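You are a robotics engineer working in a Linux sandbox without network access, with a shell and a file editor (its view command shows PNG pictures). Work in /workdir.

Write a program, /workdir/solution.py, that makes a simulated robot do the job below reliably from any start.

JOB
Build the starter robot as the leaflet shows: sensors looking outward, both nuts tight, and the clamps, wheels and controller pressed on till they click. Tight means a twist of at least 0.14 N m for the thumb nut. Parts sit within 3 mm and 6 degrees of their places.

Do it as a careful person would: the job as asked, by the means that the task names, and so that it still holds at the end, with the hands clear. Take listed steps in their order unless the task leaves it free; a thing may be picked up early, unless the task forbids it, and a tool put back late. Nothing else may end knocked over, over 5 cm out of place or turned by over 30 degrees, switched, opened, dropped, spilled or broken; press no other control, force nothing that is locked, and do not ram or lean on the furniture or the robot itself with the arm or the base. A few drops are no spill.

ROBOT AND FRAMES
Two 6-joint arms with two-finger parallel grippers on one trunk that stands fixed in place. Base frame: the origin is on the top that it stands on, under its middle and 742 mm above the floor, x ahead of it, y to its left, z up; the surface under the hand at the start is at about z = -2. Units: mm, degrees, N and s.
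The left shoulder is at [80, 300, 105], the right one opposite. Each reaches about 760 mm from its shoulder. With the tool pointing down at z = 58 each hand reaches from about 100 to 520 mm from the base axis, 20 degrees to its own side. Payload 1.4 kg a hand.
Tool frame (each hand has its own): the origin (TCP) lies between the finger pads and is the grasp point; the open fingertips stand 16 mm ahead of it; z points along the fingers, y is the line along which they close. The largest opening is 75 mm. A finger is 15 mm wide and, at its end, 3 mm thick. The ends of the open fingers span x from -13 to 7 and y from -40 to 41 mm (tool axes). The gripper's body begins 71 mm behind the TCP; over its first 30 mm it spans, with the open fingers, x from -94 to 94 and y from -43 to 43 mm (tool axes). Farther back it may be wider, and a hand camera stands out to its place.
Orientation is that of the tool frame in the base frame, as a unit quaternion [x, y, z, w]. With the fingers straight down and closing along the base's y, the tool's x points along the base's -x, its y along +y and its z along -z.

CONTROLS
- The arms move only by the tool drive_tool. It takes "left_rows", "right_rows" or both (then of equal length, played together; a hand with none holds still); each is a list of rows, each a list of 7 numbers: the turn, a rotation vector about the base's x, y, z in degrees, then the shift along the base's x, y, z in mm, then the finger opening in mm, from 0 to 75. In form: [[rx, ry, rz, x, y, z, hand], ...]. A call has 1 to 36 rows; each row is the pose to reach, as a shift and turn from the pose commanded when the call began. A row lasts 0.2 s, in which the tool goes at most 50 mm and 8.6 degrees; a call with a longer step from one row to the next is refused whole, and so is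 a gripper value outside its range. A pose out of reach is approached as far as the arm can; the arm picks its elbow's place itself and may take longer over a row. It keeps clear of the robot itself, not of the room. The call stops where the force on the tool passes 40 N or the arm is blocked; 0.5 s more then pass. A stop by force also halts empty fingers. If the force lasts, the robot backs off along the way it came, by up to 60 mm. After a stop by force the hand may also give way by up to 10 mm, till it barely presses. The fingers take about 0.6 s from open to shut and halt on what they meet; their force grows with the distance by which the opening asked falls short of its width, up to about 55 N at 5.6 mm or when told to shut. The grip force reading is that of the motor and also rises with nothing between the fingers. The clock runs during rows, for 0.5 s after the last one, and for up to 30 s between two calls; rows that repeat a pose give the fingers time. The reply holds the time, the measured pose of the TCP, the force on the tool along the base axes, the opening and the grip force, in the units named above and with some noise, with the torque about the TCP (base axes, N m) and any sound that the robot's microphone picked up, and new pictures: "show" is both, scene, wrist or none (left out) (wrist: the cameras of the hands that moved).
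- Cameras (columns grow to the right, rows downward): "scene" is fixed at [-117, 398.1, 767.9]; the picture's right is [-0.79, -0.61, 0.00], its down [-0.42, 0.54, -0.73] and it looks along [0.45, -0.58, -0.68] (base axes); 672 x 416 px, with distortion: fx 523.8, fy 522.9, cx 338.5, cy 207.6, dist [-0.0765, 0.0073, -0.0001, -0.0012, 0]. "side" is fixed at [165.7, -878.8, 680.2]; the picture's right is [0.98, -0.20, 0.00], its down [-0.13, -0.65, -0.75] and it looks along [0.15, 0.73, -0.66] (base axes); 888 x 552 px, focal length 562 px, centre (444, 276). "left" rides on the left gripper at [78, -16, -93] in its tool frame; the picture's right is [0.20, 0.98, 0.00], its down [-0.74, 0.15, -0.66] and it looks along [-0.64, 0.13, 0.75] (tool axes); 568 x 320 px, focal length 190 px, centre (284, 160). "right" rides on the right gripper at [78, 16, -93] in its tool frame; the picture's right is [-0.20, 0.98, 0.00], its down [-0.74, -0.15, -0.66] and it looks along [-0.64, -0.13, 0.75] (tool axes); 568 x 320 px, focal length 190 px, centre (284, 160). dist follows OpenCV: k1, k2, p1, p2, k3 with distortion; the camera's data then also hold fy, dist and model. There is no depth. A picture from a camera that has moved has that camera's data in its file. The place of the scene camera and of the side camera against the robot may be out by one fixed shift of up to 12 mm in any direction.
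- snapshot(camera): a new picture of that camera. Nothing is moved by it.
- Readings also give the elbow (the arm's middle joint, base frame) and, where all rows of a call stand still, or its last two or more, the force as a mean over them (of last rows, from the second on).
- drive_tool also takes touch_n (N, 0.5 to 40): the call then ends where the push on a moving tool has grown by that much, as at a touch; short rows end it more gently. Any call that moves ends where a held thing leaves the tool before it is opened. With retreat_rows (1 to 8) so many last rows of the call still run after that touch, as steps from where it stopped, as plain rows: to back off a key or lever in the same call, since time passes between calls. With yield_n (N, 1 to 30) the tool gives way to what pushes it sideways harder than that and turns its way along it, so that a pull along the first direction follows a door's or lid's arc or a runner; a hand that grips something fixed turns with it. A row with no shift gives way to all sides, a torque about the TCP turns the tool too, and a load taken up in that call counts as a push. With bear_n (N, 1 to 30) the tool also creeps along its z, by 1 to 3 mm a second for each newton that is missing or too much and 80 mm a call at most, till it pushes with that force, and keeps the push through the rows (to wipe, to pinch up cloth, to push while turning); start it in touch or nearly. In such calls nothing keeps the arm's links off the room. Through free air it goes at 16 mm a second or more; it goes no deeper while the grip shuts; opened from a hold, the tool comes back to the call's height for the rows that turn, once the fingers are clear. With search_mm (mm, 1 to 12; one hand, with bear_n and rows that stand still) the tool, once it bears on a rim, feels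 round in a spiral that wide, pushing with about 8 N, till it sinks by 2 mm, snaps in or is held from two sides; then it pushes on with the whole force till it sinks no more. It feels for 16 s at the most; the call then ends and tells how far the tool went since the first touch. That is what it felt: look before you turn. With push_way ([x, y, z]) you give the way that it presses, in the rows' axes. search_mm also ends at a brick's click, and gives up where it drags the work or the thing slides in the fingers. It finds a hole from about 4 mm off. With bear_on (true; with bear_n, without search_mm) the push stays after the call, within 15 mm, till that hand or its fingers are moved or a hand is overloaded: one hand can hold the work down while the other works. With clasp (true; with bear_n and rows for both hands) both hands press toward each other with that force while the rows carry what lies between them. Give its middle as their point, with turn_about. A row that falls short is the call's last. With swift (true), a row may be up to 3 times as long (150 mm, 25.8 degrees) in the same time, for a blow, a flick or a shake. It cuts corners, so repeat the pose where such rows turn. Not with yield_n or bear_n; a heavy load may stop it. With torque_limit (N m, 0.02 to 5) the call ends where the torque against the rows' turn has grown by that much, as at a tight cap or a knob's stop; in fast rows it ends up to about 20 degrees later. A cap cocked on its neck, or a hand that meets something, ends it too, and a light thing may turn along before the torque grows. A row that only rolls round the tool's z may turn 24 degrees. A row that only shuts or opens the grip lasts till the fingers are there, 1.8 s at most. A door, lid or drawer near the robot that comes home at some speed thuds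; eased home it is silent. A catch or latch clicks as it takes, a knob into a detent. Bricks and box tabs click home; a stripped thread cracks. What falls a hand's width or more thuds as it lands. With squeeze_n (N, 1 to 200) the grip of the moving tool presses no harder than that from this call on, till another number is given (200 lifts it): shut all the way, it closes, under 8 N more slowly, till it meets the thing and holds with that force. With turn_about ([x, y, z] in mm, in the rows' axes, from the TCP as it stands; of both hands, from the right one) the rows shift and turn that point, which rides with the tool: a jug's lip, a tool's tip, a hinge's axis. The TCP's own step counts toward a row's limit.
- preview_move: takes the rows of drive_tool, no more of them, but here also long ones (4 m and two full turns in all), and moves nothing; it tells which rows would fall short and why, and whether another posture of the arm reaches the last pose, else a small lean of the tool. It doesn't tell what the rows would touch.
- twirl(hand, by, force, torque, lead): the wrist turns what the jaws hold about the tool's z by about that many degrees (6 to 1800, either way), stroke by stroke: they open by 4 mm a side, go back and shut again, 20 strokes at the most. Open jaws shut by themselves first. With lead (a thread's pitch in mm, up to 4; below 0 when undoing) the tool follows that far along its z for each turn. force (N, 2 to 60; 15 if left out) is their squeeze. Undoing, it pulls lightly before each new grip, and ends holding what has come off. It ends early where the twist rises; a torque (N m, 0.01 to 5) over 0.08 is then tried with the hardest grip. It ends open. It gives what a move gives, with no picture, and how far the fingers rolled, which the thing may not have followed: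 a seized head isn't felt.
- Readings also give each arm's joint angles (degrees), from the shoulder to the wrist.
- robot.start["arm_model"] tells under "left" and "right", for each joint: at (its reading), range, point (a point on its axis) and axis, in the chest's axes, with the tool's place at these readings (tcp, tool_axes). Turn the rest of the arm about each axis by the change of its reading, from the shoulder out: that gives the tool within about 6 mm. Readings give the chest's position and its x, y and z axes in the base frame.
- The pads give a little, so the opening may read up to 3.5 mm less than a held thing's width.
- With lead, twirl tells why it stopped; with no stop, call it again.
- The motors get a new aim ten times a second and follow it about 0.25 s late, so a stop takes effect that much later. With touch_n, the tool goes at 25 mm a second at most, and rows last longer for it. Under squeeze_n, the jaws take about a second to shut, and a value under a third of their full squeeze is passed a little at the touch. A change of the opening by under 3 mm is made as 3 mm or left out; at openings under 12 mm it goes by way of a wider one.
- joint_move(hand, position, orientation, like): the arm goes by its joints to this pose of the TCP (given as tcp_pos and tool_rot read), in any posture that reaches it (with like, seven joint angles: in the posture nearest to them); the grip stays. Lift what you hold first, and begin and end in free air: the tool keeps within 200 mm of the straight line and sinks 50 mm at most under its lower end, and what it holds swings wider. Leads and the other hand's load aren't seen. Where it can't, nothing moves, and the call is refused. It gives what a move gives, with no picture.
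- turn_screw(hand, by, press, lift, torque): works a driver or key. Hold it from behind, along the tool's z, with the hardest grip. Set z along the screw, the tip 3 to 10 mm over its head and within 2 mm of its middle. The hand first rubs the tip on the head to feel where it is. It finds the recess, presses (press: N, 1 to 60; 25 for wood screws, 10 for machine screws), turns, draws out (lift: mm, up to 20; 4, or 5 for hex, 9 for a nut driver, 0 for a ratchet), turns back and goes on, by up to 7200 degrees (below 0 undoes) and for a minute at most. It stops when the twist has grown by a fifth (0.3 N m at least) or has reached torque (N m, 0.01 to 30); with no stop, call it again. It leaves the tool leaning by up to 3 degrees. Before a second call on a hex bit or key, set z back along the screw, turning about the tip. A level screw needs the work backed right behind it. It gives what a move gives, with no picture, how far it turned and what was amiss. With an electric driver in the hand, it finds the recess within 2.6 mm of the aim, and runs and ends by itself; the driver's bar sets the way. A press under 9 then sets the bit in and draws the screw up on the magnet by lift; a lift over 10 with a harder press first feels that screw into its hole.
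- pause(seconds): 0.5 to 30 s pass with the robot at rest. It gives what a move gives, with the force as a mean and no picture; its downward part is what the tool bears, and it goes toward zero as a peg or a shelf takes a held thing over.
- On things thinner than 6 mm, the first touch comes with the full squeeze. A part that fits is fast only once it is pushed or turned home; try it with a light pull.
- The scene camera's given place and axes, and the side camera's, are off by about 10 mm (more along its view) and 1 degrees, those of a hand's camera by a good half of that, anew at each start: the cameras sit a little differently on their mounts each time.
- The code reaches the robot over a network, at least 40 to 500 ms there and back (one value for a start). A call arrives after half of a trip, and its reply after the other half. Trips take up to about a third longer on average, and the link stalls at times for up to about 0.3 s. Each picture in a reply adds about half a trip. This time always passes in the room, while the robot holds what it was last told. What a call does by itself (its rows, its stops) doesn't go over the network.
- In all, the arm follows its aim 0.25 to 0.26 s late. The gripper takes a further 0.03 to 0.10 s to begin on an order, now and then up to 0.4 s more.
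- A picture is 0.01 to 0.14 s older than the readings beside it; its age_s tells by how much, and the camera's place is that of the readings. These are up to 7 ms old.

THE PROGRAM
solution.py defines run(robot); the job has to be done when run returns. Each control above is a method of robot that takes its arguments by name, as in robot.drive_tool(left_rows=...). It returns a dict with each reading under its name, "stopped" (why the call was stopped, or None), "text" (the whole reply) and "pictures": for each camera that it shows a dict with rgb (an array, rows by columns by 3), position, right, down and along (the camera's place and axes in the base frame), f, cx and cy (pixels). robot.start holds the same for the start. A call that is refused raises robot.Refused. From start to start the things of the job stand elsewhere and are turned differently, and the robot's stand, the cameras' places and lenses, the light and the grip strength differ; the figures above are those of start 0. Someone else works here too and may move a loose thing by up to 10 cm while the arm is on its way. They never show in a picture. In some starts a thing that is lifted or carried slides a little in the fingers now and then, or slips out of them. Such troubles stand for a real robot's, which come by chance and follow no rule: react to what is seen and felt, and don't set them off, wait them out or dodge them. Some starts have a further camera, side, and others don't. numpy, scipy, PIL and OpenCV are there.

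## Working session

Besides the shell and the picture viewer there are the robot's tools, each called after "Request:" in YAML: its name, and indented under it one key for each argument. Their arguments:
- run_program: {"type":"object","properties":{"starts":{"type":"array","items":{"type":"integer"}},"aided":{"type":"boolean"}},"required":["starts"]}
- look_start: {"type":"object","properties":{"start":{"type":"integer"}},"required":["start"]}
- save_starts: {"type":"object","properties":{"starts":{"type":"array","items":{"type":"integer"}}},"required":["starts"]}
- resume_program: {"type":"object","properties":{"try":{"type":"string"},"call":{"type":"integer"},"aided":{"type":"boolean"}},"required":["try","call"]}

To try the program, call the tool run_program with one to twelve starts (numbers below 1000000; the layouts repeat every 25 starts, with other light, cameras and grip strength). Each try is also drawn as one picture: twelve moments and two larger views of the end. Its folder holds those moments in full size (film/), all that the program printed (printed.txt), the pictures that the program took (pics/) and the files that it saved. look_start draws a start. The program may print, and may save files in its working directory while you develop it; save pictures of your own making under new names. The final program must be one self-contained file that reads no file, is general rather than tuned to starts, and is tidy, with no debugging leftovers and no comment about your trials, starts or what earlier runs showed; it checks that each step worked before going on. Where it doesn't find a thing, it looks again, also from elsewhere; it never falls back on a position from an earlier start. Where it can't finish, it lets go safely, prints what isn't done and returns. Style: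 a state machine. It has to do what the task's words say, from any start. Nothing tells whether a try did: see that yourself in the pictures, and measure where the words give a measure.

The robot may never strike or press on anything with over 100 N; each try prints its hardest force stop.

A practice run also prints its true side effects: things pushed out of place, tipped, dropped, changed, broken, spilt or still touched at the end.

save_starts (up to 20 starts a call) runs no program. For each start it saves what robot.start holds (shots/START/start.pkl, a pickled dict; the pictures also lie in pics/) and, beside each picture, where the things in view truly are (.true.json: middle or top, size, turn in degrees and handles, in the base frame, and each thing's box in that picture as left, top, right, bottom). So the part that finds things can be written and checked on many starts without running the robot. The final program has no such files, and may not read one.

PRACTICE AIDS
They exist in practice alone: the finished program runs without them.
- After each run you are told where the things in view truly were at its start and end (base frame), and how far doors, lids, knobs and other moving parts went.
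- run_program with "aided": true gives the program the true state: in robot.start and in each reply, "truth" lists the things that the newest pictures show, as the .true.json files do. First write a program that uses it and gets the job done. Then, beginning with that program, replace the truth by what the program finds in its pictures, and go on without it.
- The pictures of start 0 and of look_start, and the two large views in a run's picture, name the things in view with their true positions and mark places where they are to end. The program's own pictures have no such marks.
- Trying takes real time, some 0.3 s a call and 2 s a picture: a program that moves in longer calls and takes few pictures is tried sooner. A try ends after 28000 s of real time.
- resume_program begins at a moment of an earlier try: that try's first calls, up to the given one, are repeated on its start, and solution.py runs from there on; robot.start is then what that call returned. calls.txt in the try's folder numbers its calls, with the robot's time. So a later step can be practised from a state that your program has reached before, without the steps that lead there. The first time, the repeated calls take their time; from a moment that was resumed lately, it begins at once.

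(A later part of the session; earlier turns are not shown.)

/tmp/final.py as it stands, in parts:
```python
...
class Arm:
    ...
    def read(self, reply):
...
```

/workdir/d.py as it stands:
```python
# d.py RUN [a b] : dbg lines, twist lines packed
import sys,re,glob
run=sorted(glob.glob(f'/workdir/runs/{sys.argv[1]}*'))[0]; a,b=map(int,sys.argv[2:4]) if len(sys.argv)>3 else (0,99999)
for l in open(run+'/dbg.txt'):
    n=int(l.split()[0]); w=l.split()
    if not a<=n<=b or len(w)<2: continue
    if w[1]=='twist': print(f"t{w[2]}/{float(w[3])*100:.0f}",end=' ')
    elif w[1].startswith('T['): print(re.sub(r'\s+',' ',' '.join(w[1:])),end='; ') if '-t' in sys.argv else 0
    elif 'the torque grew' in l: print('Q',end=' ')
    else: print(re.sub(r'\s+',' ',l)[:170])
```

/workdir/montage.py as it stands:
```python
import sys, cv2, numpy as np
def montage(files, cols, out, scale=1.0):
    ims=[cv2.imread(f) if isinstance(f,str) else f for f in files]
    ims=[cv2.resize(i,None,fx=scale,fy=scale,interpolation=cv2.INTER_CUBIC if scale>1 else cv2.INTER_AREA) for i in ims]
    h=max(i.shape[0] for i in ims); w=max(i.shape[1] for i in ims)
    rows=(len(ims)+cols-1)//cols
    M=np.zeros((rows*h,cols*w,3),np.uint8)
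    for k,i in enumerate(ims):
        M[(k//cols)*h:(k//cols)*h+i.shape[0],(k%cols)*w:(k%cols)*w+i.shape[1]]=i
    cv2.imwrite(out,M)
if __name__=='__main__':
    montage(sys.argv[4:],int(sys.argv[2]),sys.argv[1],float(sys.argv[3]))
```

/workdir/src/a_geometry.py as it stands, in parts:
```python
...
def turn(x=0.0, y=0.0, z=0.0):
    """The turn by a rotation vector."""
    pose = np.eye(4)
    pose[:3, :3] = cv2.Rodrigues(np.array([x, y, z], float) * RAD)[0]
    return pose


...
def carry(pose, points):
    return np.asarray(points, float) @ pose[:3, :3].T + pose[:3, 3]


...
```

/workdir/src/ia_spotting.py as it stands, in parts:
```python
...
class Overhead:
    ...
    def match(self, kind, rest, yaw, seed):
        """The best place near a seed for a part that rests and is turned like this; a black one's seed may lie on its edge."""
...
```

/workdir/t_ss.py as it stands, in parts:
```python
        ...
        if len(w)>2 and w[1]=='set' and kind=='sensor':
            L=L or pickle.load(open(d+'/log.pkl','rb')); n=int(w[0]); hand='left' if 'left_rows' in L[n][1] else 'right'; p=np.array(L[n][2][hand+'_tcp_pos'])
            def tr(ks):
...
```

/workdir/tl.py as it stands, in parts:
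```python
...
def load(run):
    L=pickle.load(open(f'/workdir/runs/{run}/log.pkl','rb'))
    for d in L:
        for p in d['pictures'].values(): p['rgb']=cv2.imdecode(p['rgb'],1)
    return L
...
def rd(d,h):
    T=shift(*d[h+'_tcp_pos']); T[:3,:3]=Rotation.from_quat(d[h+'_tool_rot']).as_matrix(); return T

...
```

```bash
cd /workdir && cat src/h_room.py src/g_arms.py
```

```text
# ------------------------------------------------------------------ the room that the arms have

HAND_HULL = Solid([box((-92, 13), (-50, 50), (-110, -55), DARK), box((-88, -55), (-45, 45), (-60, -45), DARK),
                   box((55, 97), (-36, 36), (-130, -82), DARK), rod(-44, 0, 36, (-250, -110), DARK, 8)])
HAND_POINTS = HAND_HULL.skeleton(12)
HAND = Kind("hand", 0, Solid(HAND_HULL.pieces + fingers(0).pieces))
LINK = Kind("link", 0, Solid([rod(0, 0, 55, (-45, 45), DARK, 8)]))
MAST = (-5, 0)
FIXTURES = Solid([rod(0, 0, 54, (-9, 52), DARK), rod(0, 0, 43, (52, 108), DARK), rod(*MAST, 28, (108, 700), DARK),
                  *[rod(*BASE[hand][:2], radius, heights, DARK) for hand in HANDS for radius, heights in ((42, (0, 60)), (55, (60, 170)))]])
FOOTED = Solid(FIXTURES.pieces + [box((14, 106), (BASE[hand][1] - 108, BASE[hand][1] + 108), (-5, 4), DARK) for hand in HANDS])
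AMPLE, FAR = 22.0, 33.0
SURROUNDINGS = Solid([box((-2000, 2000), (200, 900), (-900, 2000), DARK), box((330, 2000), (130, 900), (-900, 2000), DARK),
                      box((-2000, -680), (-90, 900), (-900, 310), DARK)])
INWARD = {"left": -1, "right": 1}
DRAWN_IN, TUCKED, UPRIGHT, LEANED_BACK = (0, 102, 80), (-10, 121, 81), (-28, 95, 80), (-43, 92, 80)
FOLDS = DRAWN_IN, TUCKED, UPRIGHT, LEANED_BACK
SCATTER = np.array([18, 15, 15, 12, 8, 30])


def folded(swing, fold=TUCKED, roll=0.0):
    """The posture in which the shoulder, elbow and wrist take this fold."""
    return np.r_[swing, fold, 0, np.clip(roll, -45, 45)]


def link_points(hand, joints):
    """Points along the middle of an arm, from its shoulder by way of its wrist motor to its camera."""
    frames = joint_frames(hand, joints)
    marks = [*(frame[:3, 3] for frame in frames[1:4]), *carry(frames[4], [(-50, 0, 0), (0, 0, 0)]),
             *carry(frames[-1], [(-50, 0, -70), (0, 0, -25), (55, 0, -95)])]
    return np.vstack([np.linspace(a, b, int(length(b - a) / 35) + 2) for a, b in zip(marks, marks[1:])])


@functools.lru_cache(maxsize=None)
def finger_shape(gap):
    solid = fingers(gap, padded=True)
    return solid, solid.skeleton(3)


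def gap_between(one, other, pose):
    """The distance between two (solid, points) pairs, the other at pose in the frame of the one."""
    if length(carry(pose, other[0].middle) - one[0].middle) > one[0].radius + other[0].radius + FAR:
        return FAR
    return min(one[0].distance(carry(pose, other[1]), FAR), other[0].distance(carry(inv(pose), one[1]), FAR))


def paced(postures, spares):
    """Some of the closely spaced postures of a leg: more of them near its ends and where there is little room."""
    index = 0
    while index < len(postures):
        index += int(np.clip(min(min(spares[index:index + 6]) / 5, 1 + index, (len(postures) - index + 1) / 2), 1, 4))
        yield postures[index - 1]


class Room:
    """The arms and the things, and the free ways among them."""

    def __init__(self, robot):
        self.robot, self.world, self.things, self.upset, self.clicked = robot, World(), [], set(), False
        self.setbacks = self.slides = self.drags = self.stops = self.drops = self.leeway = 0
        self.dice = np.random.default_rng(0)
        self.arms = [Arm(hand, self.world, self.call) for hand in HANDS]
        self.take_in(robot.start)

    def take_in(self, reply):
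        for arm in self.arms:
            arm.read(reply)
        self.clicked |= bool(re.search("click|snap", str(reply.get("heard"))))
        for arm in self.arms:
            if arm.held and arm.gap < min(arm.grasp.pinch.width - 5, 6):
                raise Lost(arm.held)
        return reply

    def call(self, control, **arguments):
        try:
            return self.take_in(getattr(self.robot, control)(**arguments))
        except self.robot.Refused as refusal:
            raise Refusal(f"{control} was refused: {refusal}")

    def other(self, arm):
        return self.arms[arm is self.arms[0]]

    def holder(self, thing):
        return next((arm for arm in self.arms if arm.held is thing), None)

    def pose(self, thing):
        arm = self.holder(thing)
        return (arm.tool if arm else self.world.pose(thing.place)) @ thing.offset

    def add(self, kind, rest, pose, spread):
        thing = Thing(kind, self.world.new_place(), rest)
        self.world.put(thing.place, pose @ inv(rest), spread)
        self.things.append(thing)
        return thing

    def obstacles(self, *ignored):
        """The kinds and poses of the things that lie about, and of an arm that is at work."""
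        obstacles = [(thing.kind, self.pose(thing)) for thing in self.things if thing not in ignored and not self.holder(thing)]
        obstacles += [(kind, pose @ shift(x, -self.leeway)) for kind, pose in obstacles
                      for x in (-self.leeway, self.leeway) if x and kind.name == "leaflet"]
        for arm in self.arms:
            if arm.busy and arm not in ignored:
                obstacles += [(HAND, arm.tool)] + [(LINK, shift(*point)) for point in link_points(arm.hand, arm.joints)[:-11:2]]
        return obstacles

    def clearance(self, arm, tool, gap, obstacles, load=None):
        """How many mm the arm has to spare with its tool at this pose; the fingers need none, the rest some."""
        table, back, hand, tips = self.world.table, inv(tool), (HAND_HULL, HAND_POINTS), finger_shape(round(gap))
        hull = carry(tool, HAND_POINTS)
        spare = [AMPLE, carry(tool, tips[0].corners)[:, 2].min() - table, hull[:, 2].min() - table - 3,
                 FIXTURES.distance(np.vstack([hull, carry(tool, tips[0].corners)]), FAR) - 6 + self.setbacks]
        if load:
            spare.append(carry(tool @ load.offset, load.kind.solid.corners)[:, 2].min() - table)
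        for kind, pose in obstacles:
            shape, tall = (kind.solid, kind.skeleton), kind.name == "leaflet"
            spare += [gap_between(tips, shape, back @ pose) - 8 * tall, gap_between(hand, shape, back @ pose) - 3 - 8 * tall]
            if tall:
                links = link_points(arm.hand, inverse(arm.hand, tool))[7:-8]
                wall = min(SURROUNDINGS.distance(carry(inv(pose), links), 80) - 45, SURROUNDINGS.distance(carry(inv(pose), hull), 80) - 15,
                           length(links[:, :2] - MAST).min() - 75)
                spare += [kind.solid.distance(carry(inv(pose), links), 80) - 50, max(wall, wall / 3)]
            if load:
                spare.append(gap_between((load.kind.solid, load.kind.skeleton), shape, inv(load.offset) @ back @ pose))
        return min(spare)

    def raised(self, arm, joints, height):
        """The posture with the tool lifted to this height."""
        pose = forward(arm.hand, joints)
        return np.clip(inverse(arm.hand, shift(z=max(height - pose[2, 3], 0)) @ pose), LOWEST + 4, HIGHEST - 4)

    def detours(self, arm, start, goal):
        """Ever more roundabout lists of postures to pass between two others."""
        yield []
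        for drawn_in in ([], *([folded(joints[0], fold, joints[5]) for joints in (start, goal)] for fold in FOLDS)):
            for height in (85, 110, 140):
                yield [self.raised(arm, start, height), *drawn_in, self.raised(arm, goal, height)]
        for _ in range(200):
            yield [self.raised(arm, joints + (folded(joints[0]) - joints) * self.dice.random() + self.dice.normal(0, SCATTER), 100)
                   for joints in (start, goal)]

    def route(self, arm, goal, gap):
        """Postures that lead to the posture goal through free air, with more room the farther they are from the two ends."""
        start, obstacles, ways = arm.joints, self.obstacles(arm), []

        def spare(joints):
            bumps = [length(joint_frames(arm.hand, joints)[4][:3, 3] - bump) / 2 - 15 for bump in arm.bumps]
            return min([self.clearance(arm, self.world.tool(arm.hand, joints), gap, obstacles, arm.held), *bumps])

        ends = np.array([forward(arm.hand, joints)[:3, 3] for joints in (start, goal)])
        least = np.array([spare(start), spare(goal)]) - 1
        floor = min(8, *least) - self.setbacks
        for detour in self.detours(arm, start, goal):
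            legs = [postures_between(arm.hand, a, b, 11) for a, b in itertools.pairwise([start, *detour, goal])]
            postures = np.vstack(legs)
            spares = list(itertools.takewhile(lambda room: room >= floor, map(spare, postures)))
            if len(spares) == len(postures):
                away = np.array([length(ends - forward(arm.hand, joints)[:3, 3]) for joints in postures])
                wished = np.minimum(least + away / 2, np.maximum(least, 0) + away / 5).min(1).clip(max=18)
                shares = np.split(spares, np.cumsum([len(leg) for leg in legs]))
                ways.append(((wished - spares).max(), [joints for leg in zip(legs, shares) for joints in paced(*leg)]))
                ways.sort(key=lambda way: way[0])
                if ways[0][0] < len(ways):
                    break
        if not ways:
            raise Trouble(f"the {arm.hand} arm has no free way")
        return ways[0][1] + [goal]

    def travel(self, arm, goal, opening=None, **options):
        """Takes the arm to the posture goal; the other arm first gets out of its way, unless it is at work."""
        postures = self.route(arm, goal, max(arm.gap, opening or 0))
        if not self.other(arm).busy:
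            self.make_way(self.other(arm), np.vstack([link_points(arm.hand, joints) for joints in postures]))
        return self.follow(arm, postures, opening, **options)

    def make_way(self, arm, swept):
        """Folds the arm and swings it aside if it is near these points."""
        def distance(joints):
            return length(link_points(arm.hand, joints)[:, None] - swept).min()

        aside = [folded(swing * INWARD[arm.hand], fold) for fold in (TUCKED, DRAWN_IN) for swing in sorted(range(-120, 106, 15), key=abs)]
        for joints in sorted([arm.joints, *aside], key=lambda joints: -min(distance(joints) + 8 * (joints is arm.joints), 215)):
            if distance(joints) < 115:
                break
            if joints is arm.joints:
                return
            if self.clearance(arm, self.world.tool(arm.hand, joints), arm.gap, self.obstacles(arm)) > 5:
                with contextlib.suppress(Trouble):
                    self.follow(arm, self.route(arm, joints, arm.gap))
                    return
        raise Trouble(f"the {arm.hand} arm cannot get out of the way")

    def follow(self, arm, postures, opening=None, **options):
        """Plays the postures, and goes on after a row that fell a little short; backs off what blocks the arm, and notes where."""
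        start, goal = arm.joints, postures[-1]
        if (np.abs(arm.lag - arm.free_lag) > STICKING).any():
            arm.anchor()
        for _ in range(5):
            reply = arm.play(postures + [goal] * ("show" in options), opening, **options)
            misses = np.abs(np.subtract(postures, arm.joints)).max(1)
            if reply["stopped"] or "meet" in reply["text"]:
                arm.bumps.append(joint_frames(arm.hand, postures[min(misses.argmin() + 1, len(misses) - 1)])[4][:3, 3])
                if reply["stopped"]:
                    arm.send([start, *postures][max(misses.argmin() - 1, 0):][:1])
                break
            if misses[-1] < 5 or length(apart(forward(arm.hand, arm.joints), forward(arm.hand, goal))) < 12:
                arm.free_lag = arm.lag
                return reply
            postures = postures[misses.argmin() + 1:] or [goal]
        raise Trouble(f"the {arm.hand} arm did not arrive")


# ------------------------------------------------------------------ moving one arm

READING_SIGNS = {"left": np.array([-1, 1, 1, 1, -1, -1]), "right": np.ones(6)}
STIFFNESS = np.array([80.0, 80, 80, 10, 10, 10])
STICKING = np.array([1.3, 1.3, 1.3, 3, 3, 3])
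WIDE = 75.0


class Trouble(Exception):
    """A step did not work out."""


class Refusal(Trouble):
    """The robot refused a call."""


class Lost(Trouble):
    """A thing is not where it was thought to be."""

    def __init__(self, thing):
        super().__init__(f"the {thing.kind.name} is not where it was")
        self.thing = thing


class Unhandy(Trouble):
    """A part lies where no hand can take it."""

    def __init__(self, thing):
        super().__init__(f"no hand can take the {thing.kind.name}")
        self.thing = thing


class Awkward(Trouble):
    """The chassis stands badly for the next step."""


class Arm:
    """One arm with its readings, its camera and what it holds. Poses given to it are true ones."""

    def __init__(self, hand, world, call):
        self.hand, self.world, self.call = hand, world, call
        self.joints = self.command = self.held = self.grasp = self.first_hold = None
        self.gap = self.opening = WIDE
        self.force, self.torque, self.free_lag = np.zeros(3), np.zeros(3), np.zeros(6)
        self.mount, self.samples, self.bumps, self.busy = MOUNTS[hand], [], [], False

    def read(self, reply):
        angles = np.array(reply[self.hand + "_joint angles"])[[0, 1, 3, 4, 5, 6]] - (0, 0, 0, 0, 90, 0)
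        pose = shift(*reply[self.hand + "_tcp_pos"])
        pose[:3, :3] = Rotation.from_quat(reply[self.hand + "_tool_rot"]).as_matrix()
        pose[:3, :3] = between(forward(self.hand, angles * READING_SIGNS[self.hand]), pose, 0.4)[:3, :3]
        joints = inverse(self.hand, pose)
        if self.joints is not None and np.abs(joints - self.joints).max() > 0.3:
            self.world.travel(self.hand, np.abs(joints - self.joints).max())
        self.joints, self.gap = joints, reply[self.hand + "_finger_gap"]
        self.force = np.array(reply.get(self.hand + "_mean force", reply[self.hand + "_force"]))
        self.torque = np.array(reply[self.hand + "_torque"])

    @property
    def tool(self):
        return self.world.tool(self.hand, self.joints)

    @property
    def camera(self):
        return self.tool @ self.mount

    def joints_for(self, pose):
        return self.world.joints(self.hand, pose)

    @property
    def lag(self):
        """By how much the soft joints trail their command."""
        return np.zeros(6) if self.command is None else self.command - self.joints

    def anchor(self):
        """Sets the command to where the arm is; where that is refused, it is taken to be there."""
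        self.command = np.clip(self.joints, LOWEST + 1, HIGHEST - 1)
        pose = forward(self.hand, self.command)
        with contextlib.suppress(Refusal):
            self.call("joint_move", hand=self.hand, position=pose[:3, 3].tolist(),
                      orientation=Rotation.from_matrix(pose[:3, :3]).as_quat().tolist())

    def send(self, commands, opening=None, show=None, **options):
        """One row for each commanded posture, and more where a step is too long for one."""
        if opening is not None:
            self.opening = float(np.clip(opening, 0, WIDE))
        if self.command is None:
            self.anchor()
        steps = itertools.pairwise([self.command, *np.clip(commands, LOWEST + 0.3, HIGHEST - 0.3)])
        commands = [joints for step in steps for joints in postures_between(self.hand, *step, 49)]
        for first in range(0, len(commands), 36):
            start, part = forward(self.hand, self.command), commands[first:first + 36]
            rows = [np.r_[apart(start, forward(self.hand, joints)), self.opening].tolist() for joints in part]
            if show and first + 36 >= len(commands):
                options["show"] = show
            self.command = None
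            reply = self.call("drive_tool", **{self.hand + "_rows": rows}, **options)
            if reply["stopped"] or "out of reach" in reply["text"]:
                self.command = self.joints if "now the measured one" in reply["text"] else None
                break
            self.command = part[-1]
        return reply

    def play(self, postures, opening=None, **options):
        """Goes through the postures, leading the joints by as much as they trail now."""
        return self.send(np.add(postures, self.lag), opening, **options)

    def ease(self, lag, **options):
        """Takes back the push that has built up since the joints trailed by lag."""
        return self.send(postures_between(self.hand, self.joints + self.lag, self.joints + lag, 8), **options)

    def posture(self, pose):
        """The joints for a pose; where the arm's reach ends, the tool leans outward instead of falling short."""
        outward = np.r_[unit(np.cross(pose[:3, 3] - BASE[self.hand], (0, 0, 1))), 0, 0, 0]
        for lean in range(30):
            joints = self.joints_for(moved(pose, lean * outward))
            if joints[2] > LOWEST[2] + 3 and joints[3] < HIGHEST[3] - 2:
                break
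        return joints

    def line(self, goal, pace=20.0):
        """The postures on the straight way to goal, pace mm apart at most."""
        start = self.tool
        step = to_step(inv(start) @ goal)
        count = int(max(length(step[:3]) / min(8, pace / 2), length(step[3:]) / pace)) + 1
        return [self.posture(between(start, goal, (index + 1) / count)) for index in range(count)]

    def move(self, goal, pace=20.0, **options):
        """Goes straight to the goal, with no more lead than the joints need in free air."""
        postures, lag = self.line(goal, pace), np.clip(self.lag, self.free_lag - STICKING, self.free_lag + STICKING)
        return self.send(np.add(postures + postures[-1:] * ("show" in options), lag), **options)

    def settle(self, goal, tolerance=1.0):
        """Creeps up to the goal, again and again while the sticking joints leave the tool short of it; gives the miss."""
        for count in range(5):
            miss = length(apart(self.tool, goal)[3:])
            if miss < tolerance or count == 4 or length(self.force) > 12:
                return miss
            self.move(goal, 3)

    def grip(self, opening, **options):
        return self.play([self.joints], opening, **options)

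    def strain(self, joints, point, force):
        """By how much to lead the soft joints so that the hand puts this force on a point."""
        off, stand, _ = self.world.errors(self.hand, joints)
        frames = [stand @ frame for frame in joint_frames(self.hand, joints + off)]
        torques = np.array([np.cross(point - frame[:3, 3], force) @ frame[:3, axis] for frame, axis in zip(frames, AXES)])
        return torques / 1000 / STIFFNESS / RAD
```

```bash
cd /workdir && cat src/f_kit.py && grep -n "CLAMP\|MOTOR" src/c_shapes.py | head
```

```text
# ------------------------------------------------------------------ the kit: how its parts lie, are held and go together

PAD = 10.0


@dataclass(eq=False)
class Pinch:
    """Where the pads take a part: they close along the frame's y from so much room, and their tips keep over the floor."""
    frame: np.ndarray
    width: float
    cost: float = 0.0
    room: float = 14.0
    floor: float = 2.6

    @property
    def gap(self):
        return self.width + self.room


@dataclass(eq=False)
class Grasp:
    """A pinch and the tool's pose for it, in the part's frame."""
    pinch: Pinch
    tool: np.ndarray


@dataclass(eq=False)
class Kind:
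    name: str
    count: int
    solid: Solid
    colours: list = field(default_factory=list)
    pinches: list = field(default_factory=list)
    twins: list = field(default_factory=lambda: [SAME])
    falls: list = field(default_factory=list)
    leans: dict = field(default_factory=lambda: {0: 0})
    easy_tilt: float = 20.0

    def __post_init__(self):
        middle = shift(*self.solid.middle)
        self.about_turn, self.overturn = middle @ turn(z=180) @ inv(middle), middle @ turn(x=180) @ inv(middle)
        self.skeleton = self.solid.skeleton(3 if self.solid.radius < 100 else self.solid.radius / 12)
        self.rests = [SAME] + [shift(*-carry(fall, self.solid.middle)[:2], -carry(fall, self.solid.corners)[:, 2].min()) @ fall
                               for fall in self.falls]
        self.grasps = [Grasp(pinch, pinch.frame @ turn(z=flip) @ turn(y=tilt) @ DOWN @ shift(z=-PAD))
                       for pinch in self.pinches for flip in (0, 180) for tilt in np.arange(-180, 180, 11.25)]

    def stands(self):
        """The rests in which the part may be put down, each with the leans from which it tips back into it."""
        axes = [pinch.frame[:3, 1] for pinch in self.pinches]
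        return [(self.rests[index], {tuple(angle * axis) for angle in np.arange(-lean, lean + 1, 11.25) for axis in axes})
                for index, lean in self.leans.items()]

    def turned(self, pose):
        """By how many degrees a pose in the part's frame differs from the nearest of its twins."""
        return np.arccos(np.clip(max(np.trace(pose @ twin) for twin in self.twins) / 2 - 1, -1, 1)) / RAD

    def period(self, rest):
        """The turn on the table after which a part that rests like this looks the same."""
        return 360 / sum((rest @ twin @ inv(rest))[2, 2] > 0.999 for twin in self.twins)


@dataclass(eq=False)
class Seat:
    """A part's pose on the chassis, and how far out of it, along way, it may land on rims and begins to bind.
    What holds it, the wall that guides it in, the slant of a push on it, and the least and most presses that it gets."""
    kind: Kind
    pose: np.ndarray
    rims: tuple
    snug: float = 0.0
    hold: str = ""
    way: tuple = (0, 0, 1)
    wall: tuple = (0, 0, 0)
    slant: float = 0.0
    presses: tuple = (0, 4)

    @property
    def entry(self):
        return self.rims[0]

    @property
    def foot(self):
        """Where a push on the part passes into the chassis."""
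        return np.r_[np.median(carry(self.pose, self.kind.skeleton), 0)[:2], carry(self.pose, self.kind.solid.corners)[:, 2].min() + 4]

    @property
    def push(self):
        """The way to push on the part: toward its wall, and at the chassis' edge inward, so as not to tip that."""
        return np.r_[-self.slant * unit(self.foot[:2]), -1] + 0.1 * np.array(self.wall)

    @property
    def short(self):
        """How far short of its seat the part is brought, if it is made fast in a step of its own."""
        return self.snug * (self.hold in ("hooks", "shaft", "thread"))


@dataclass(eq=False)
class Thing:
    """A thing rides at offset on a place of the world, or in the tool of the arm that holds it."""
    kind: Kind
    place: np.ndarray
    offset: np.ndarray
    seat: Seat = None
    belief: float = 0.0
    lead: float = 0.0
    home: bool = False
    doubtful: bool = False
    screwed: float = 0.0
    twist: float = 0.0
    tries: int = 0

    @property
    def proud(self):
        """How far it stands out of its seat."""
        return apart(self.seat.pose, self.offset)[3:] @ self.seat.way

    @property
    def sure(self):
        """Whether enough views agree that it is there, and on the way it lies."""
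        return self.belief >= 1.5 and self.lead >= 0.2


@functools.lru_cache(maxsize=None)
def assembly(*seats):
    """The chassis with the parts in these seats, as one kind of thing."""
    pieces = [piece for seat in seats for piece in placed(seat.pose, seat.kind.solid.pieces)]
    return Kind("assembly", 1, Solid(CHASSIS.pieces + pieces), [BLUE, *{seat.kind.colours[0] for seat in seats} - {BLACK, CREAM}])


def spins(axis, count, height=0.0):
    return [shift(z=height) @ turn(**{axis: 360 * index / count}) @ shift(z=-height) for index in range(count)]


ACROSS = turn(z=90)
KINDS = {kind.name: kind for kind in (
    Kind("chassis", 1, CHASSIS, [BLUE],
         [Pinch(shift(0, POSTS[0][1], PLATE + 23) @ ACROSS, 57, room=18),
          *[Pinch(slot @ shift(z=PLATE + 8) @ way, width, 120, floor=PLATE + 2)
            for slot in SLOTS for way, width in ((SAME, 10.7), (ACROSS, 19.6))]]),
    Kind("motor", 2, MOTOR, [BRASS, BRONZE], [Pinch(shift(z=15), 16), Pinch(shift(z=17) @ ACROSS, 36.3, 16, floor=11)], spins("x", 4, 8)),
    Kind("clamp", 2, CLAMP, [ORANGE],
         [Pinch(shift(-4, 0, 6.9) @ turn(y=-90), 23), Pinch(shift(-10.8, 0, 6.9) @ turn(y=-90) @ ACROSS, 13.8)],
         spins("x", 2, 6.9), [turn(y=90), turn(y=-90), turn(x=90)], {0: 11.25, 1: 22.5, 2: 0, 3: 0}),
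    Kind("wheel", 2, WHEEL, [BLACK], [Pinch(shift(z=24), 40), Pinch(shift(z=38) @ ACROSS, 12, 30)],
         spins("x", 24, 24), [SAME, turn(y=90), turn(y=-90)], {1: 11.25, 2: 0, 3: 0}),
    Kind("battery", 1, BATTERY, [YELLOW],
         [Pinch(shift(z=13.5), 22), Pinch(shift(z=13.5) @ ACROSS, 44, 10), Pinch(shift(z=6) @ ACROSS, 44, 30)],
         spins("z", 2), [turn(x=90), turn(x=180)], {0: 22.5, 1: 11.25}),
    Kind("sensor", 3, SENSOR, [BLACK, GREEN, RED],
         [Pinch(shift(z=20) @ ACROSS, 18), Pinch(shift(0, -5, 23) @ turn(x=3) @ ACROSS, 18, 20), Pinch(shift(z=29), 8, 24),
          Pinch(shift(0, -6.5, 27) @ turn(x=-1) @ ACROSS, 18, 30)],
         falls=[turn(x=-90), turn(x=67), turn(y=90), turn(y=-90)], leans={0: 0, 1: 0, 2: 0, 3: 0, 4: 0}),
    Kind("spacer", 4, SPACER, [CREAM], [Pinch(shift(z=21), 12)], spins("z", 24), [turn(x=90)], {0: 11.25, 1: 0}),
    Kind("deck", 1, DECK, [JADE], [Pinch(shift(z=21.5) @ ACROSS, 21), Pinch(shift(z=22), 34.8, 24)], falls=[SAME], leans={1: 0}),
    Kind("nut", 2, NUT, [BRASS], [Pinch(shift(z=12.5), 22), Pinch(shift(z=8), 22, 30)],
         spins("z", 24), [turn(x=180), turn(y=90)], {0: 11.25, 2: 11.25}),
    Kind("controller", 1, CONTROLLER, [NAVY],
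         [Pinch(shift(0, -2, 18.8) @ ACROSS, 14, floor=12.6), Pinch(shift(z=12), 38, 10),
          *[Pinch(shift(7 * side, 0, 12) @ turn(y=-7.5 * side), 38, 14) for side in (-1, 1)]],
         falls=[turn(y=180), turn(y=110), turn(y=-110)], leans={0: 22.5, 2: 11.25, 3: 11.25}),
    Kind("strip", 1, STRIP, [WHITE], twins=spins("z", 2)),
    Kind("wheel stand", 2, WHEEL_STAND), Kind("deck stand", 1, DECK_STAND), Kind("leaflet", 1, LEAFLET))}

SIDES = ((1, SAME), (-1, turn(z=180)))
ON_PLATE = shift(z=PLATE)
SEATS = [
    *[Seat(KINDS["motor"], ON_PLATE @ shift(24 * side, AXLE) @ facing, (9.5, 6.8, 5), 2.8, wall=(-side, 0, 0), presses=(0, 2))
      for side, facing in SIDES],
    *[Seat(KINDS["clamp"], ON_PLATE @ shift(24 * side, AXLE, 9.6) @ turn(y=90) @ shift(z=-6.9), (16, 6.8), 4, "hooks")
      for side, _ in SIDES],
    *[Seat(KINDS["wheel"], ON_PLATE @ shift(53 * side, AXLE, -16) @ facing, (10,), 3, "shaft", (side, 0, 0)) for side, facing in SIDES],
    Seat(KINDS["battery"], ON_PLATE @ shift(0, -17.5, 1.4), (3,)),
    *[Seat(KINDS["sensor"], ON_PLATE @ slot, (7.9,), 5, slant=0.2, presses=(2, 4)) for slot in SLOTS],
    *[Seat(KINDS["spacer"], ON_PLATE @ shift(x, y), (37, 26) if y > AXLE else (30.7,)) for x, y in POSTS],
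    Seat(KINDS["deck"], ON_PLATE @ shift(0, AXLE, 12), (13, 7)),
    *[Seat(KINDS["nut"], ON_PLATE @ shift(x, y, 26), (11.2,), 5.5, "thread") for x, y in POSTS[2:]],
    Seat(KINDS["controller"], ON_PLATE @ shift(0, AXLE + 1.2, 27.8), (6,), 4.5, "click")]
AXLE_ENDS = Kind("axle", 0, MOTOR, pinches=[Pinch(shift(10, 0, 16.2) @ ACROSS, 56, room=8, floor=PLATE + 10.2)])
FINGERTIPS = Kind("top of a part", 0, MOTOR, pinches=[Pinch(shift(z=9), 0, room=0)], twins=spins("z", 12), easy_tilt=2.5)
BRACE = Kind("top of the chassis", 0, MOTOR, twins=spins("z", 18),
             pinches=[Pinch(shift(z=11) @ turn(x=lean), 0, room=0) for lean in (0, 32, 50)])
RAKE = Kind("far side of a part", 0, MOTOR, twins=spins("z", 36), easy_tilt=38,
            pinches=[Pinch(turn(x=lean) @ shift(y=gap / 2), gap, gap / 6, room=0) for gap in (0, 72) for lean in (16, 30, 44, 56, 66, 76)])
ON_THREAD = Grasp(Pinch(SAME, 22, room=11), shift(z=14 + PAD) @ DOWN @ shift(1.3))
BRACE_SPOTS = [shift(side * x, y, PLATE) for side in (-1, 1) for x, y in ((33, -17), (37, -10))]


24:MOTOR = Solid(placed(shift(z=8) @ ALONG_X, [
27:CLAMP = Solid([box((-9.4, -6.5), (-11.45, 11.45), (0, 13.8), ORANGE),
```

```bash
cd /workdir && python3 d.py 060_start109 195 270 2>&1 | cut -c1-220 | head -70; cat t_cp.py | head -40
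```

```text
206 picked -0.7 [ 0.1 0.8 0.1 -0.7 -0.3 2. ] 
210 above [ 0. 0.3 0.3 -0.2 -0.6 16.6] T[488, -55, 23]4/0 [ 0 0 18]/1 
211 in [-0. 0.2 -0. 0.8 -0.3 10.9] [ 0.7 0.8 -0.4] T[488, -55, 23]4/0 [ 1 1 12]/1 
212 in [ 0. 0. 0.1 1.2 -0.3 6.9] [-0.2 -0.9 0.2] T[488, -55, 23]4/0 [2 1 8]/1 
213 in [ 0. 0.1 0.4 0.5 -0.3 3.1] [1.4 0.1 1.3] T[488, -54, 23]3/0 [0 0 4]/1 
214 in [ 0. 0.1 0.2 0.4 -0.5 2.7] [ 0.3 -0.4 1.9] T[489, -54, 23]3/0 [-1 0 4]/1 
216 release 5.199999999999999 0.2 
217 fitted clamp False 2.5 0.73 T[489, -54, 23]3/0 [-1 0 1]/0 
226 pressed 31 [-2. 0. 3.9] T[489, -54, 23]3/0 [-2 0 2]/7 
228 pressed 34 [-2.1 0. 3.4] T[489, -54, 23]3/0 [-2 0 1]/8 
230 pressed 34 [-2.3 0. 3.1] T[489, -54, 23]3/0 [-2 0 1]/8 
231 fitted clamp False 2.0 0.61 T[489, -54, 23]3/0 [-1 0 1]/0 
231 TROUBLE Trouble('the clamp is not fast') [('fasten', 2758)] 
244 pressed 32 [-2. 0.3 4. ] T[489, -54, 23]3/0 [-1 0 2]/7 
246 pressed 34 [-2.5 0.3 3.1] T[489, -54, 23]3/0 [-2 0 1]/9 
248 pressed 32 [-2.6 0.3 3.2] T[489, -54, 23]3/0 [-2 0 1]/9 
249 fitted clamp False 2.1 0.6 T[489, -54, 23]3/0 [-1 0 1]/0 
249 TROUBLE Trouble('the clamp is not fast') [('fasten', 2758)] 
259 pressed 32 [-0.8 -0.2 4.1] T[489, -54, 23]3/0 [-1 0 2]/6 
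261 pressed 34 [-0.8 0.2 3.8] T[489, -54, 23]3/0 [-1 0 2]/7 
263 pressed 34 [-1.1 0.2 3.6] T[489, -54, 23]3/0 [-1 0 2]/8 
264 fitted clamp False 1.8 0.61 T[489, -54, 23]3/0 [0 0 1]/0 
264 TROUBLE Trouble('the clamp is not fast') [('fasten', 2758)] 
266 TROUBLE Awkward('no hand gets at the clamp') [('take_out', 2763), ('stance_at', 2022)] 
266 slide left [ 0. 0. 15. -15. 105. 0.] 34 8 22 28 
# t_cp.py GLOB : wrong chassis locks, as told by the chassis together with its fitted parts
from tl import *
import time
for d in sorted(sum([glob.glob('runs/'+g) for g in sys.argv[1:]],[])):
    run=d[5:]; d,L=newlog(run); out=[]; cache={}; t0=time.time()
    for n,(nm,a,r) in enumerate(L):
        lk=r.get('notes',{}).get('look')
        if not lk or n%3: continue
        ch=[(P,s) for k,P,s in lk[3] if k=='chassis' and s]
        if not ch: continue
        C,s0=ch[0]; seats=[]; rest=[]
        for k,P,_ in lk[3]:
            se=[i for i,s in enumerate(SEATS) if s.kind.name==k and np.allclose(C@s.pose,P,atol=1e-3)]
            if se and k!='wheel': seats+=se
            elif k!='chassis' and length(P[:3,3])<300 and P[2,3]>30: rest.append((KINDS[k].solid,P))
        if 6 not in seats: continue
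        key=tuple(sorted(seats))
        if key not in cache: cache[key]=Solid(CHASSIS.pieces+[p for i in key for p in placed(SEATS[i].pose,SEATS[i].kind.solid.pieces)])
        data=getpic(d,L,n,lk[0]); pic=Picture(data); sc=[(cache[key],C),*rest,(fingers(lk[1]),inv(lk[2])),(housing(lk[0],lk[1]),inv(lk[2]))]
        ss=[sight(pic,sc,0,C[:3,2],np.diag([.02,.02,v,v,v,.2])+shape_doubt(*sc[0]),.6) for v in (.1,4)]
        out.append((n,len(key),s0,ss[0].support,ss[1].support,*to_step(inv(C)@ss[1].pose)[[3,4,2]]))
    o=np.array(out)
    if len(o):
        bad=o[np.hypot(o[:,5],o[:,6])>1.5]; good=o[np.hypot(o[:,5],o[:,6])<=1.5]
        print(run,len(o),'sup',np.percentile(good[:,2],(5,50)),np.percentile(good[:,3],(0,2,5,50)),'d',good[:,5:].mean(0),good[:,5:].std(0),'bad',len(bad),round(time.time()-t0),flush=True)
        print('   ',*[f'{b[0]:.0f}:{b[2]:.2f}/{b[3]:.2f}/{b[4]:.2f}({b[5]:.1f},{b[6]:.1f})' for b in bad[::max(len(bad)//7,1)]])
```

```bash
cd /workdir && sed -n 1,35p src/c_shapes.py && cat t_cm.py | head -40; cat t_pr.py | head -30
```

```text
# ------------------------------------------------------------------ the shapes of the kit, as they lie on the table

BLUE, NAVY, GREEN, JADE, RED = (0.28, 0.53, 1.02), (0.27, 0.3, 0.62), (0.2, 0.72, 0.36), (0.36, 0.84, 0.5), (1.1, 0.2, 0.24)
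ORANGE, YELLOW, GOLD, BRASS, BRONZE = (1.25, 0.62, 0.22), (1.3, 1.05, 0.2), (1.6, 1.25, 0.6), (1.0, 0.74, 0.26), (0.62, 0.47, 0.17)
WHITE, CREAM, STEEL, GLINT = (1.3, 1.3, 1.3), (1.25, 1.23, 1.15), (0.9, 0.9, 0.92), (1.9, 1.9, 1.9)
GREY, DARK, BLACK, SPOKES = (0.62, 0.62, 0.6), (0.33, 0.33, 0.35), (0.24, 0.23, 0.24), (1.25, 0.98, 0.85)

PLATE = 12.2
AXLE = 27.6
POSTS = ((26.1, 6.6), (-26.1, 6.6), (33.05, 48.7), (-33.05, 48.7))
SLOTS = (shift(0, -52.55), shift(32.05, -42.5) @ turn(z=45), shift(-32.05, -42.5) @ turn(z=-45))
ALONG_X = turn(y=90)

CHASSIS = Solid(paired([rod(*POSTS[2], 5, (0, PLATE - 3.5), DARK, 6)]) + placed(shift(z=PLATE), [
    prism([(-45.9, 59.5), (-45.9, -43.5), (-29.9, -59.5), (29.9, -59.5), (45.9, -43.5), (45.9, 59.5)], (-3.5, 0), BLUE),
    box((-5.75, 5.75), (AXLE - 11.05, AXLE + 11.05), (0, 9.5), BLUE),
    *placed(shift(y=-17.45), rim(22.5, 11.5, 2.3, (0, 4.3), BLUE)),
    *[piece for slot in SLOTS for piece in placed(slot, rim(7.2, 2.75, 2.6, (0, 7.9), BLUE))],
    *paired([*[box(xs, (AXLE + side * 8.4, AXLE + side * 11.15), (0, 6.8), BLUE)
               for xs in ((5.75, 16.4), (31.6, 45.5)) for side in (-1, 1)],
             box((42.4, 45.5), (AXLE - 8.4, AXLE + 8.4), (0, 5.1), BLUE),
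             rod(*POSTS[0], 2.4, (0, 29), STEEL, 10), cone(*POSTS[0], (2.4, 1.3), (29, 31), STEEL, 10),
             rod(*POSTS[2], 2.4, (0, 35), STEEL, 10), cone(*POSTS[2], (2.4, 1.5), (35, 37.3), STEEL, 10)])]))
MOTOR = Solid(placed(shift(z=8) @ ALONG_X, [
    box((-7.2, 7.2), (-7.2, 7.2), (-18.2, -16.2), BLACK), box((-7.5, 7.5), (-7.5, 7.5), (-16.2, 3.4), STEEL),
    box((-8, 8), (-8, 8), (3.4, 18.1), BRASS), rod(0, 0, 1.4, (18.1, 33), GLINT, 8)]))
CLAMP = Solid([box((-9.4, -6.5), (-11.45, 11.45), (0, 13.8), ORANGE),
               *[box((-6.5, 9.4), (side * 8.35, side * 11.45), (0, 13.8), ORANGE) for side in (-1, 1)]])
WHEEL = Solid(placed(shift(z=24) @ ALONG_X, [
    rod(0, 0, 20, (-5.4, 5.4), BLACK, 24), rod(0, 0, 16, (-5.9, 0), CREAM, 24), rod(0, 0, 16, (0, 5.9), SPOKES, 24),
    rod(0, 0, 2.8, (-5.92, -5.9), DARK, 12)]))
HUB = np.array([carry(shift(5.9, 0, 24) @ turn(x=angle), (0, 0, radius)) for radius in (7, 11) for angle in range(0, 360, 6)])
BATTERY = Solid([box((-21.9, 21.9), (-11, 11), (0, 15), YELLOW), box((-17, 17), (-8, 8), (15, 15.02), WHITE)])
SENSOR = Solid([box((-7, 7), (-2.5, 2.5), (0, 8), BLACK), box((-9, 9), (-3.9, 3.9), (8, 28), BLACK),
                box((-8.8, 8.8), (3.9, 4.1), (8.2, 27.8), GREEN),
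# chassis jumps: t_cm.py GLOB [min]
import sys,pickle,glob,numpy as np,bisect
for r in sorted(glob.glob('runs/'+sys.argv[1])):
    L=pickle.load(open(r+'/log.pkl','rb')); last=None; out=[]
    D=[(int(l.split()[0]),l.split()[1:3]) for l in open(r+'/dbg.txt') if l.split()[1] in ('plan','brace','slide','twist','fitted','release','above','pushed')]
    for n,e in enumerate(L):
        c=[t for t in e[2].get('truth',[]) if t['name']=='robot chassis']
        if not c: continue
        p=np.r_[c[0]['centre'][:2],c[0]['yaw']]
        if last is not None:
            d=p-last; d[2]=(d[2]+180)%360-180
            if np.abs(d).max()>float(sys.argv[2]):
                k=[x for x in D if x[0]<n][-1:]; kind=[x[1][1] for x in D if x[0]<n and x[1][0]=='plan'][-1:]
                if k and k[0][1][0]!='slide': out.append(f"{n}:{kind[0][:4]}.{k[0][1][0]}+{n-k[0][0]}:{np.hypot(*d[:2]):.0f}/{d[2]:.0f}")
        last=p
    print(r[-2:],*out)
# inspections: measured proud against truth
import glob,re,collections,numpy as np,sys
R=collections.defaultdict(list)
for f in sorted(f for g in sys.argv[1:] for f in glob.glob(f'/workdir/runs/{g}/dbg.txt')):
    for l in open(f):
        m=re.match(r'(\d+)\s+fitted (\w+) (\w+) (\S+) (\S+) T.*? \[(.*?)\]/(\d+)',l)
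        if m: R[m[2]].append((f.split('/')[3][1:].replace('_start',':'),int(m[1]),m[3]=='True',float(m[4]),float(m[5]),int(m[6].split()[2]),int(m[7])))
for k in ('motor','sensor','battery','spacer','deck'):
    print(k,len(R[k]),'not home:',' '.join(f"{r[0]}@{r[1]}:{r[3]}/{r[4]}/T{r[5]},{r[6]%90}" for r in R[k] if not r[2]))
    print('   home but high',[(r[0],r[1],r[3],r[5],r[6]) for r in R[k] if r[2] and r[5]>=2 and k!='deck'])
```

```bash
cd /workdir && cat tl.py | head -60; cat off.py; cat dev/rec.py | head -80
```

```text
import sys,glob,pickle,os
for f in sorted(glob.glob('/workdir/src/*.py')): exec(compile(open(f).read(),f,'exec'))
from montage import montage
np.set_printoptions(precision=2,suppress=True,linewidth=200)
def load(run):
    L=pickle.load(open(f'/workdir/runs/{run}/log.pkl','rb'))
    for d in L:
        for p in d['pictures'].values(): p['rgb']=cv2.imdecode(p['rgb'],1)
    return L
def campose(p):
    T=np.eye(4);T[:3,0]=p['right'];T[:3,1]=p['down'];T[:3,2]=p['along'];T[:3,3]=p['position']
    u,_,v=np.linalg.svd(T[:3,:3]);T[:3,:3]=u@v
    return T
def proj(p,X):
    c=carry(inv(campose(p)),X);return c[...,:2]/c[...,2:]*p['f']+[p['cx'],p['cy']]
def crop(im,c,r,s,g=1.0):
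    M=np.array([[s,0,(r-c[0])*s],[0,s,(r-c[1])*s]],float)
    o=cv2.warpAffine(im,M,(int(2*r*s),int(2*r*s)),flags=cv2.INTER_CUBIC)
    return (255*(o[...,::-1]/255.)**g).astype(np.uint8)
def rd(d,h):
    T=shift(*d[h+'_tcp_pos']); T[:3,:3]=Rotation.from_quat(d[h+'_tool_rot']).as_matrix(); return T

def newlog(run):
    d=glob.glob(f'/workdir/runs/{run}*')[0] if not os.path.isdir(f'/workdir/runs/{run}') else f'/workdir/runs/{run}'
    return d,pickle.load(open(d+'/log.pkl','rb'))
def getpic(d,L,n,h):
    fs=sorted(glob.glob(f'{d}/pics/*_{h}.png'),key=lambda f:int(os.path.basename(f).split('_')[0])); ns=[i for i,e in enumerate(L) if h in e[2].get('pictures',{})]
    p=dict(L[n][2]['pictures'][h]); p['rgb']=cv2.imread(fs[ns.index(n)-len(ns)])[...,::-1].copy(); return p
def draw(p,scene,box,s,which=None,g=.8):
    pic=Picture(p); x0,y0,x1,y1=box
    im=(np.clip(pic.rgb*.72,0,1)**g*255).astype(np.uint8)[y0:y1,x0:x1,::-1]
    im=cv2.resize(im,None,fx=s,fy=s,interpolation=cv2.INTER_CUBIC)
    for i in (range(len(scene)) if which is None else which):
        if carry(scene[i][1],scene[i][0].middle)[2]<20: continue
        try: m=Match(pic,scene,i,np.array([0,0,-1.]),2,2.5)
        except Exception: continue
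        for q in (m.pixels+.5-(x0,y0))*s-.5: cv2.circle(im,tuple(np.rint(q).astype(int).tolist()),0 if s<3 else 1,[(0,255,0),(255,0,255),(0,0,255),(255,255,0)][i%4],-1)
    return im
# offline restore: from off import *; w,L=at('039_start12',33)
from t_sv import *
import t_sv
def at(run,n=None):
    d,L=newlog(run); t_sv.REC=Rec(Fake(full(d,L,0))); w=Builder(t_sv.REC)
    ns=sorted(int(re.findall(r'_(\d+).pkl',f)[0]) for f in glob.glob(d+'/state_*.pkl')); n=max(k for k in ns if n is None or k<=n)
    w.take_in(L[n][2]); restore(w,pickle.load(open(f'{d}/state_{n}.pkl','rb'))); return w,L
def show(w):
    print('; '.join(f"{t.kind.name} {w.middle(t)[:2].round().astype(int).tolist()} {yaw_of(w.pose(t)):.0f}{'' if t.sure or not w.loose(t) else '?'}{'' if t.offset is SAME else '*'}" for t in w.things if not t.seat))
import tl,time
tl.log=lambda *a:print(*a); tl.tilts=tilts
def why(w,arm,T,gap=14,obs=None,load=None):
    b=w.clearance(arm,T,gap,[],load); return round(float(b),1),[(ob[0].name,round(float(v),1)) for ob in (w.obstacles() if obs is None else obs) if (v:=w.clearance(arm,T,gap,[ob],load))<min(b,3)]
def whys(w,s,k=6):
    for side in (0,1):
      c=s.costs[side]
      for j in np.argsort(c.ravel())[:k]:
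        i,tw=np.unravel_index(j,c.shape); p=s.kind.grasps[i].pinch; tool=w.over_floor(s.tools[i,tw],p)
        if np.isfinite(c[i,tw]): print(side,round(c[i,tw],1),p.width,tool[:3,2],round(tool[2,3]-s.tools[i,tw,2,3],1),[why(w,w.arms[side],T,p.width+3 if s.seat else p.gap,s.obstacles) for T in (tool,s.hovers[i,tw])])


import pickle, time, traceback
class Rec:
    def __init__(s, robot):
        s.r=robot; s.start=robot.start
        for h in ('left','right'):
            if h not in s.start['pictures']: s.start['pictures'][h]=robot.snapshot(camera=h)['pictures'][h]
        s.Refused=robot.Refused; s.log=[]; s.keep('start',{},robot.start)
    def keep(s,name,args,r):
        d={k:v for k,v in r.items() if k!='pictures'}
        d['pictures']={c:{k:v for k,v in p.items() if k!='rgb'} for c,p in r.get('pictures',{}).items()}
        s.log.append((name,args,d))
    def __getattr__(s,name):
        def f(**a):
            try: r=getattr(s.r,name)(**a)
            except s.Refused as e:
                s.log.append((name,a,{'refused':str(e)})); raise
            s.keep(name,a,r); return r
        return f
def run(robot):
    global REC
    REC=Rec(robot)
    try: main(REC)
    except Exception as e: print("CRASH",repr(e)[:150],[(f.name,f.lineno) for f in traceback.extract_tb(e.__traceback__)][-5:])
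    finally: pickle.dump(REC.log,open('log.pkl','wb'))
```

```bash
cd /workdir && sed -n 48,74p src/c_shapes.py; cat > t_cl2.py <<'E'
from tl import *
rows=[]
for f in sorted(glob.glob('runs/0[4-6]*/dbg.txt')):
    lines=open(f).read().splitlines(); L=None
    for i,l in enumerate(lines):
        if re.match(r'\d+\s+fitted clamp False',l):
            ps=[]
            for k in lines[i+1:]:
                m=re.match(r'(\d+)\s+pressed (\d+) \[(.*?)\] T\[.*?\](-?\d+)/\d+ \[(.*?)\]/(\d+)',k)
                if m: ps.append(m)
                elif 'fitted' in k: ok='True' in k; break
            if not ps: continue
            if L is None:
                try: L=pickle.load(open(f.replace('dbg.txt','log.pkl'),'rb'))
                except Exception: break
            n=int(ps[0][1])
            if n>=len(L): continue
            nm,a,r=L[n-1]; h='left' if 'left_rows' in a else 'right'
            if h+'_tcp_pos' not in r: continue
            T=rd(r,h); T0=rd(L[n-2][2],h); C=turn(z=float(ps[0][4]))[:3,:3]
            yaw=np.degrees(np.arctan2(*(C.T@T[:3,0])[1::-1]))
            rows.append((f.split('/')[1][1:].replace('_start',':'),n,len(ps),ok,np.array(ps[0][3].split(),float),round(yaw),C.T@np.array(r[h+'_force']),C.T@(carry(T,(0,0,16))-carry(T0,(0,0,16))),ps[0][6]))
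print(len(rows))
for r in rows:
    if r[2]>1 or not r[3]: print(*r)
one=[r for r in rows if r[2]==1 and r[3]]
print(len(one),np.histogram([abs((r[5]+90)%180-90) for r in one],range(0,91,15))[0])
print(np.percentile([r[6] for r in one],(5,50,95),axis=0))
E
python3 t_cl2.py | cut -c1-170 | tail -50
```

```text
STRIP = Solid([box((-70, 70), (-18, 18), (0, 2), WHITE),
               *[piece for x in (-52, 0, 52) for piece in placed(shift(x), rim(7.8, 3, 2.6, (2, 8), WHITE))]])
WHEEL_STAND = Solid([box((-18, 18), (-24, 24), (0, 3), WHITE), box((-9, 9), (-16, 16), (3, 12), WHITE)])
DECK_STAND = Solid([rod(0, 0, 42, (0, 12), WHITE)])
LEAFLET = Solid([(np.array([[(x, 0, 0), (x, 190, 0), (x, 152, 264)] for x in (-214, 214)], float), CREAM)])

# ------------------------------------------------------------------ the gripper, in the tool's frame

MOUNTS = {"left": to_pose([-34.2, -28.0, 74.85, 78.2, -15.5, -92.3]), "right": to_pose([-29.45, -36.05, 96.8, 78.8, 15.9, -93.4])}
FINGER_RINGS = np.array([[(front, inner, z), (front - 0.04 * (outer - inner), outer, z), (back, outer, z), (back, inner, z)]
                         for z, front, back, inner, outer in ((16, 6.15, -5.05, -0.1, 2.85), (-10.9, 6.58, -30.07, 0.85, 7.4),
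                                                              (-53.1, 7.18, -69.32, 4.1, 24.9), (-60.9, 7.29, -76.57, 4.7, 24.85))])
FINGER_PADDING = np.dstack([np.outer((-1.6, -8, -8, -8), (0, 0, 1, 1)), np.outer((0, 2.2, 0, 0), (0, 1, 1, 0)), np.zeros((4, 4))])


def fingers(gap, padded=False):
    rings = FINGER_RINGS + padded * FINGER_PADDING
    finger = placed(shift(y=gap / 2), [(rings[index:index + 2], DARK) for index in range(3)])
    return Solid(finger + placed(np.diag([1.0, -1, 1, 1]), finger))


def housing(hand, gap):
    side = 1 if hand == "left" else -1
    return Solid([box((-88, -6), (-48, 48), (-100, -63), DARK),
                  box((-18, 13), (side * (gap / 2 + 29), side * (gap / 2 - 30)), (-75, -55), DARK)])


176
43:2 260 3 False [1.7 2.5 3.8] -177 [ 0.76 -1.07 21.  ] [ 5.53  7.74 -8.74] 7
43:2 274 3 False [-1.4  0.6  3.9] 123 [-0.57 -0.12 19.8 ] [ 1.47  0.88 -6.42] 7
43:2 290 3 False [0.6 0.4 4. ] 153 [-0.25 -3.25 21.5 ] [ 3.59  3.46 -7.24] 7
46:27 153 2 True [1.1 2.4 3.4] -178 [ 0.14 -2.05 19.9 ] [ 4.57  7.88 -9.85] 1
60:109 226 3 False [-2.   0.   3.9] -28 [-1.51 -2.02 23.3 ] [-8.33 -1.37 -9.6 ] 7
60:109 244 3 False [-2.   0.3  4. ] -28 [ 0.28  1.59 21.9 ] [-9.06  0.6  -9.19] 7
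60:109 259 3 False [-0.8 -0.2  4.1] -28 [-1.63 -0.62 22.6 ] [-8.01 -2.13 -9.39] 6
169 [56 20 44 18 24  7]
[[-1.47 -1.68 18.9 ]
 [-0.06 -0.05 21.2 ]
 [ 1.2   1.31 23.2 ]]
```

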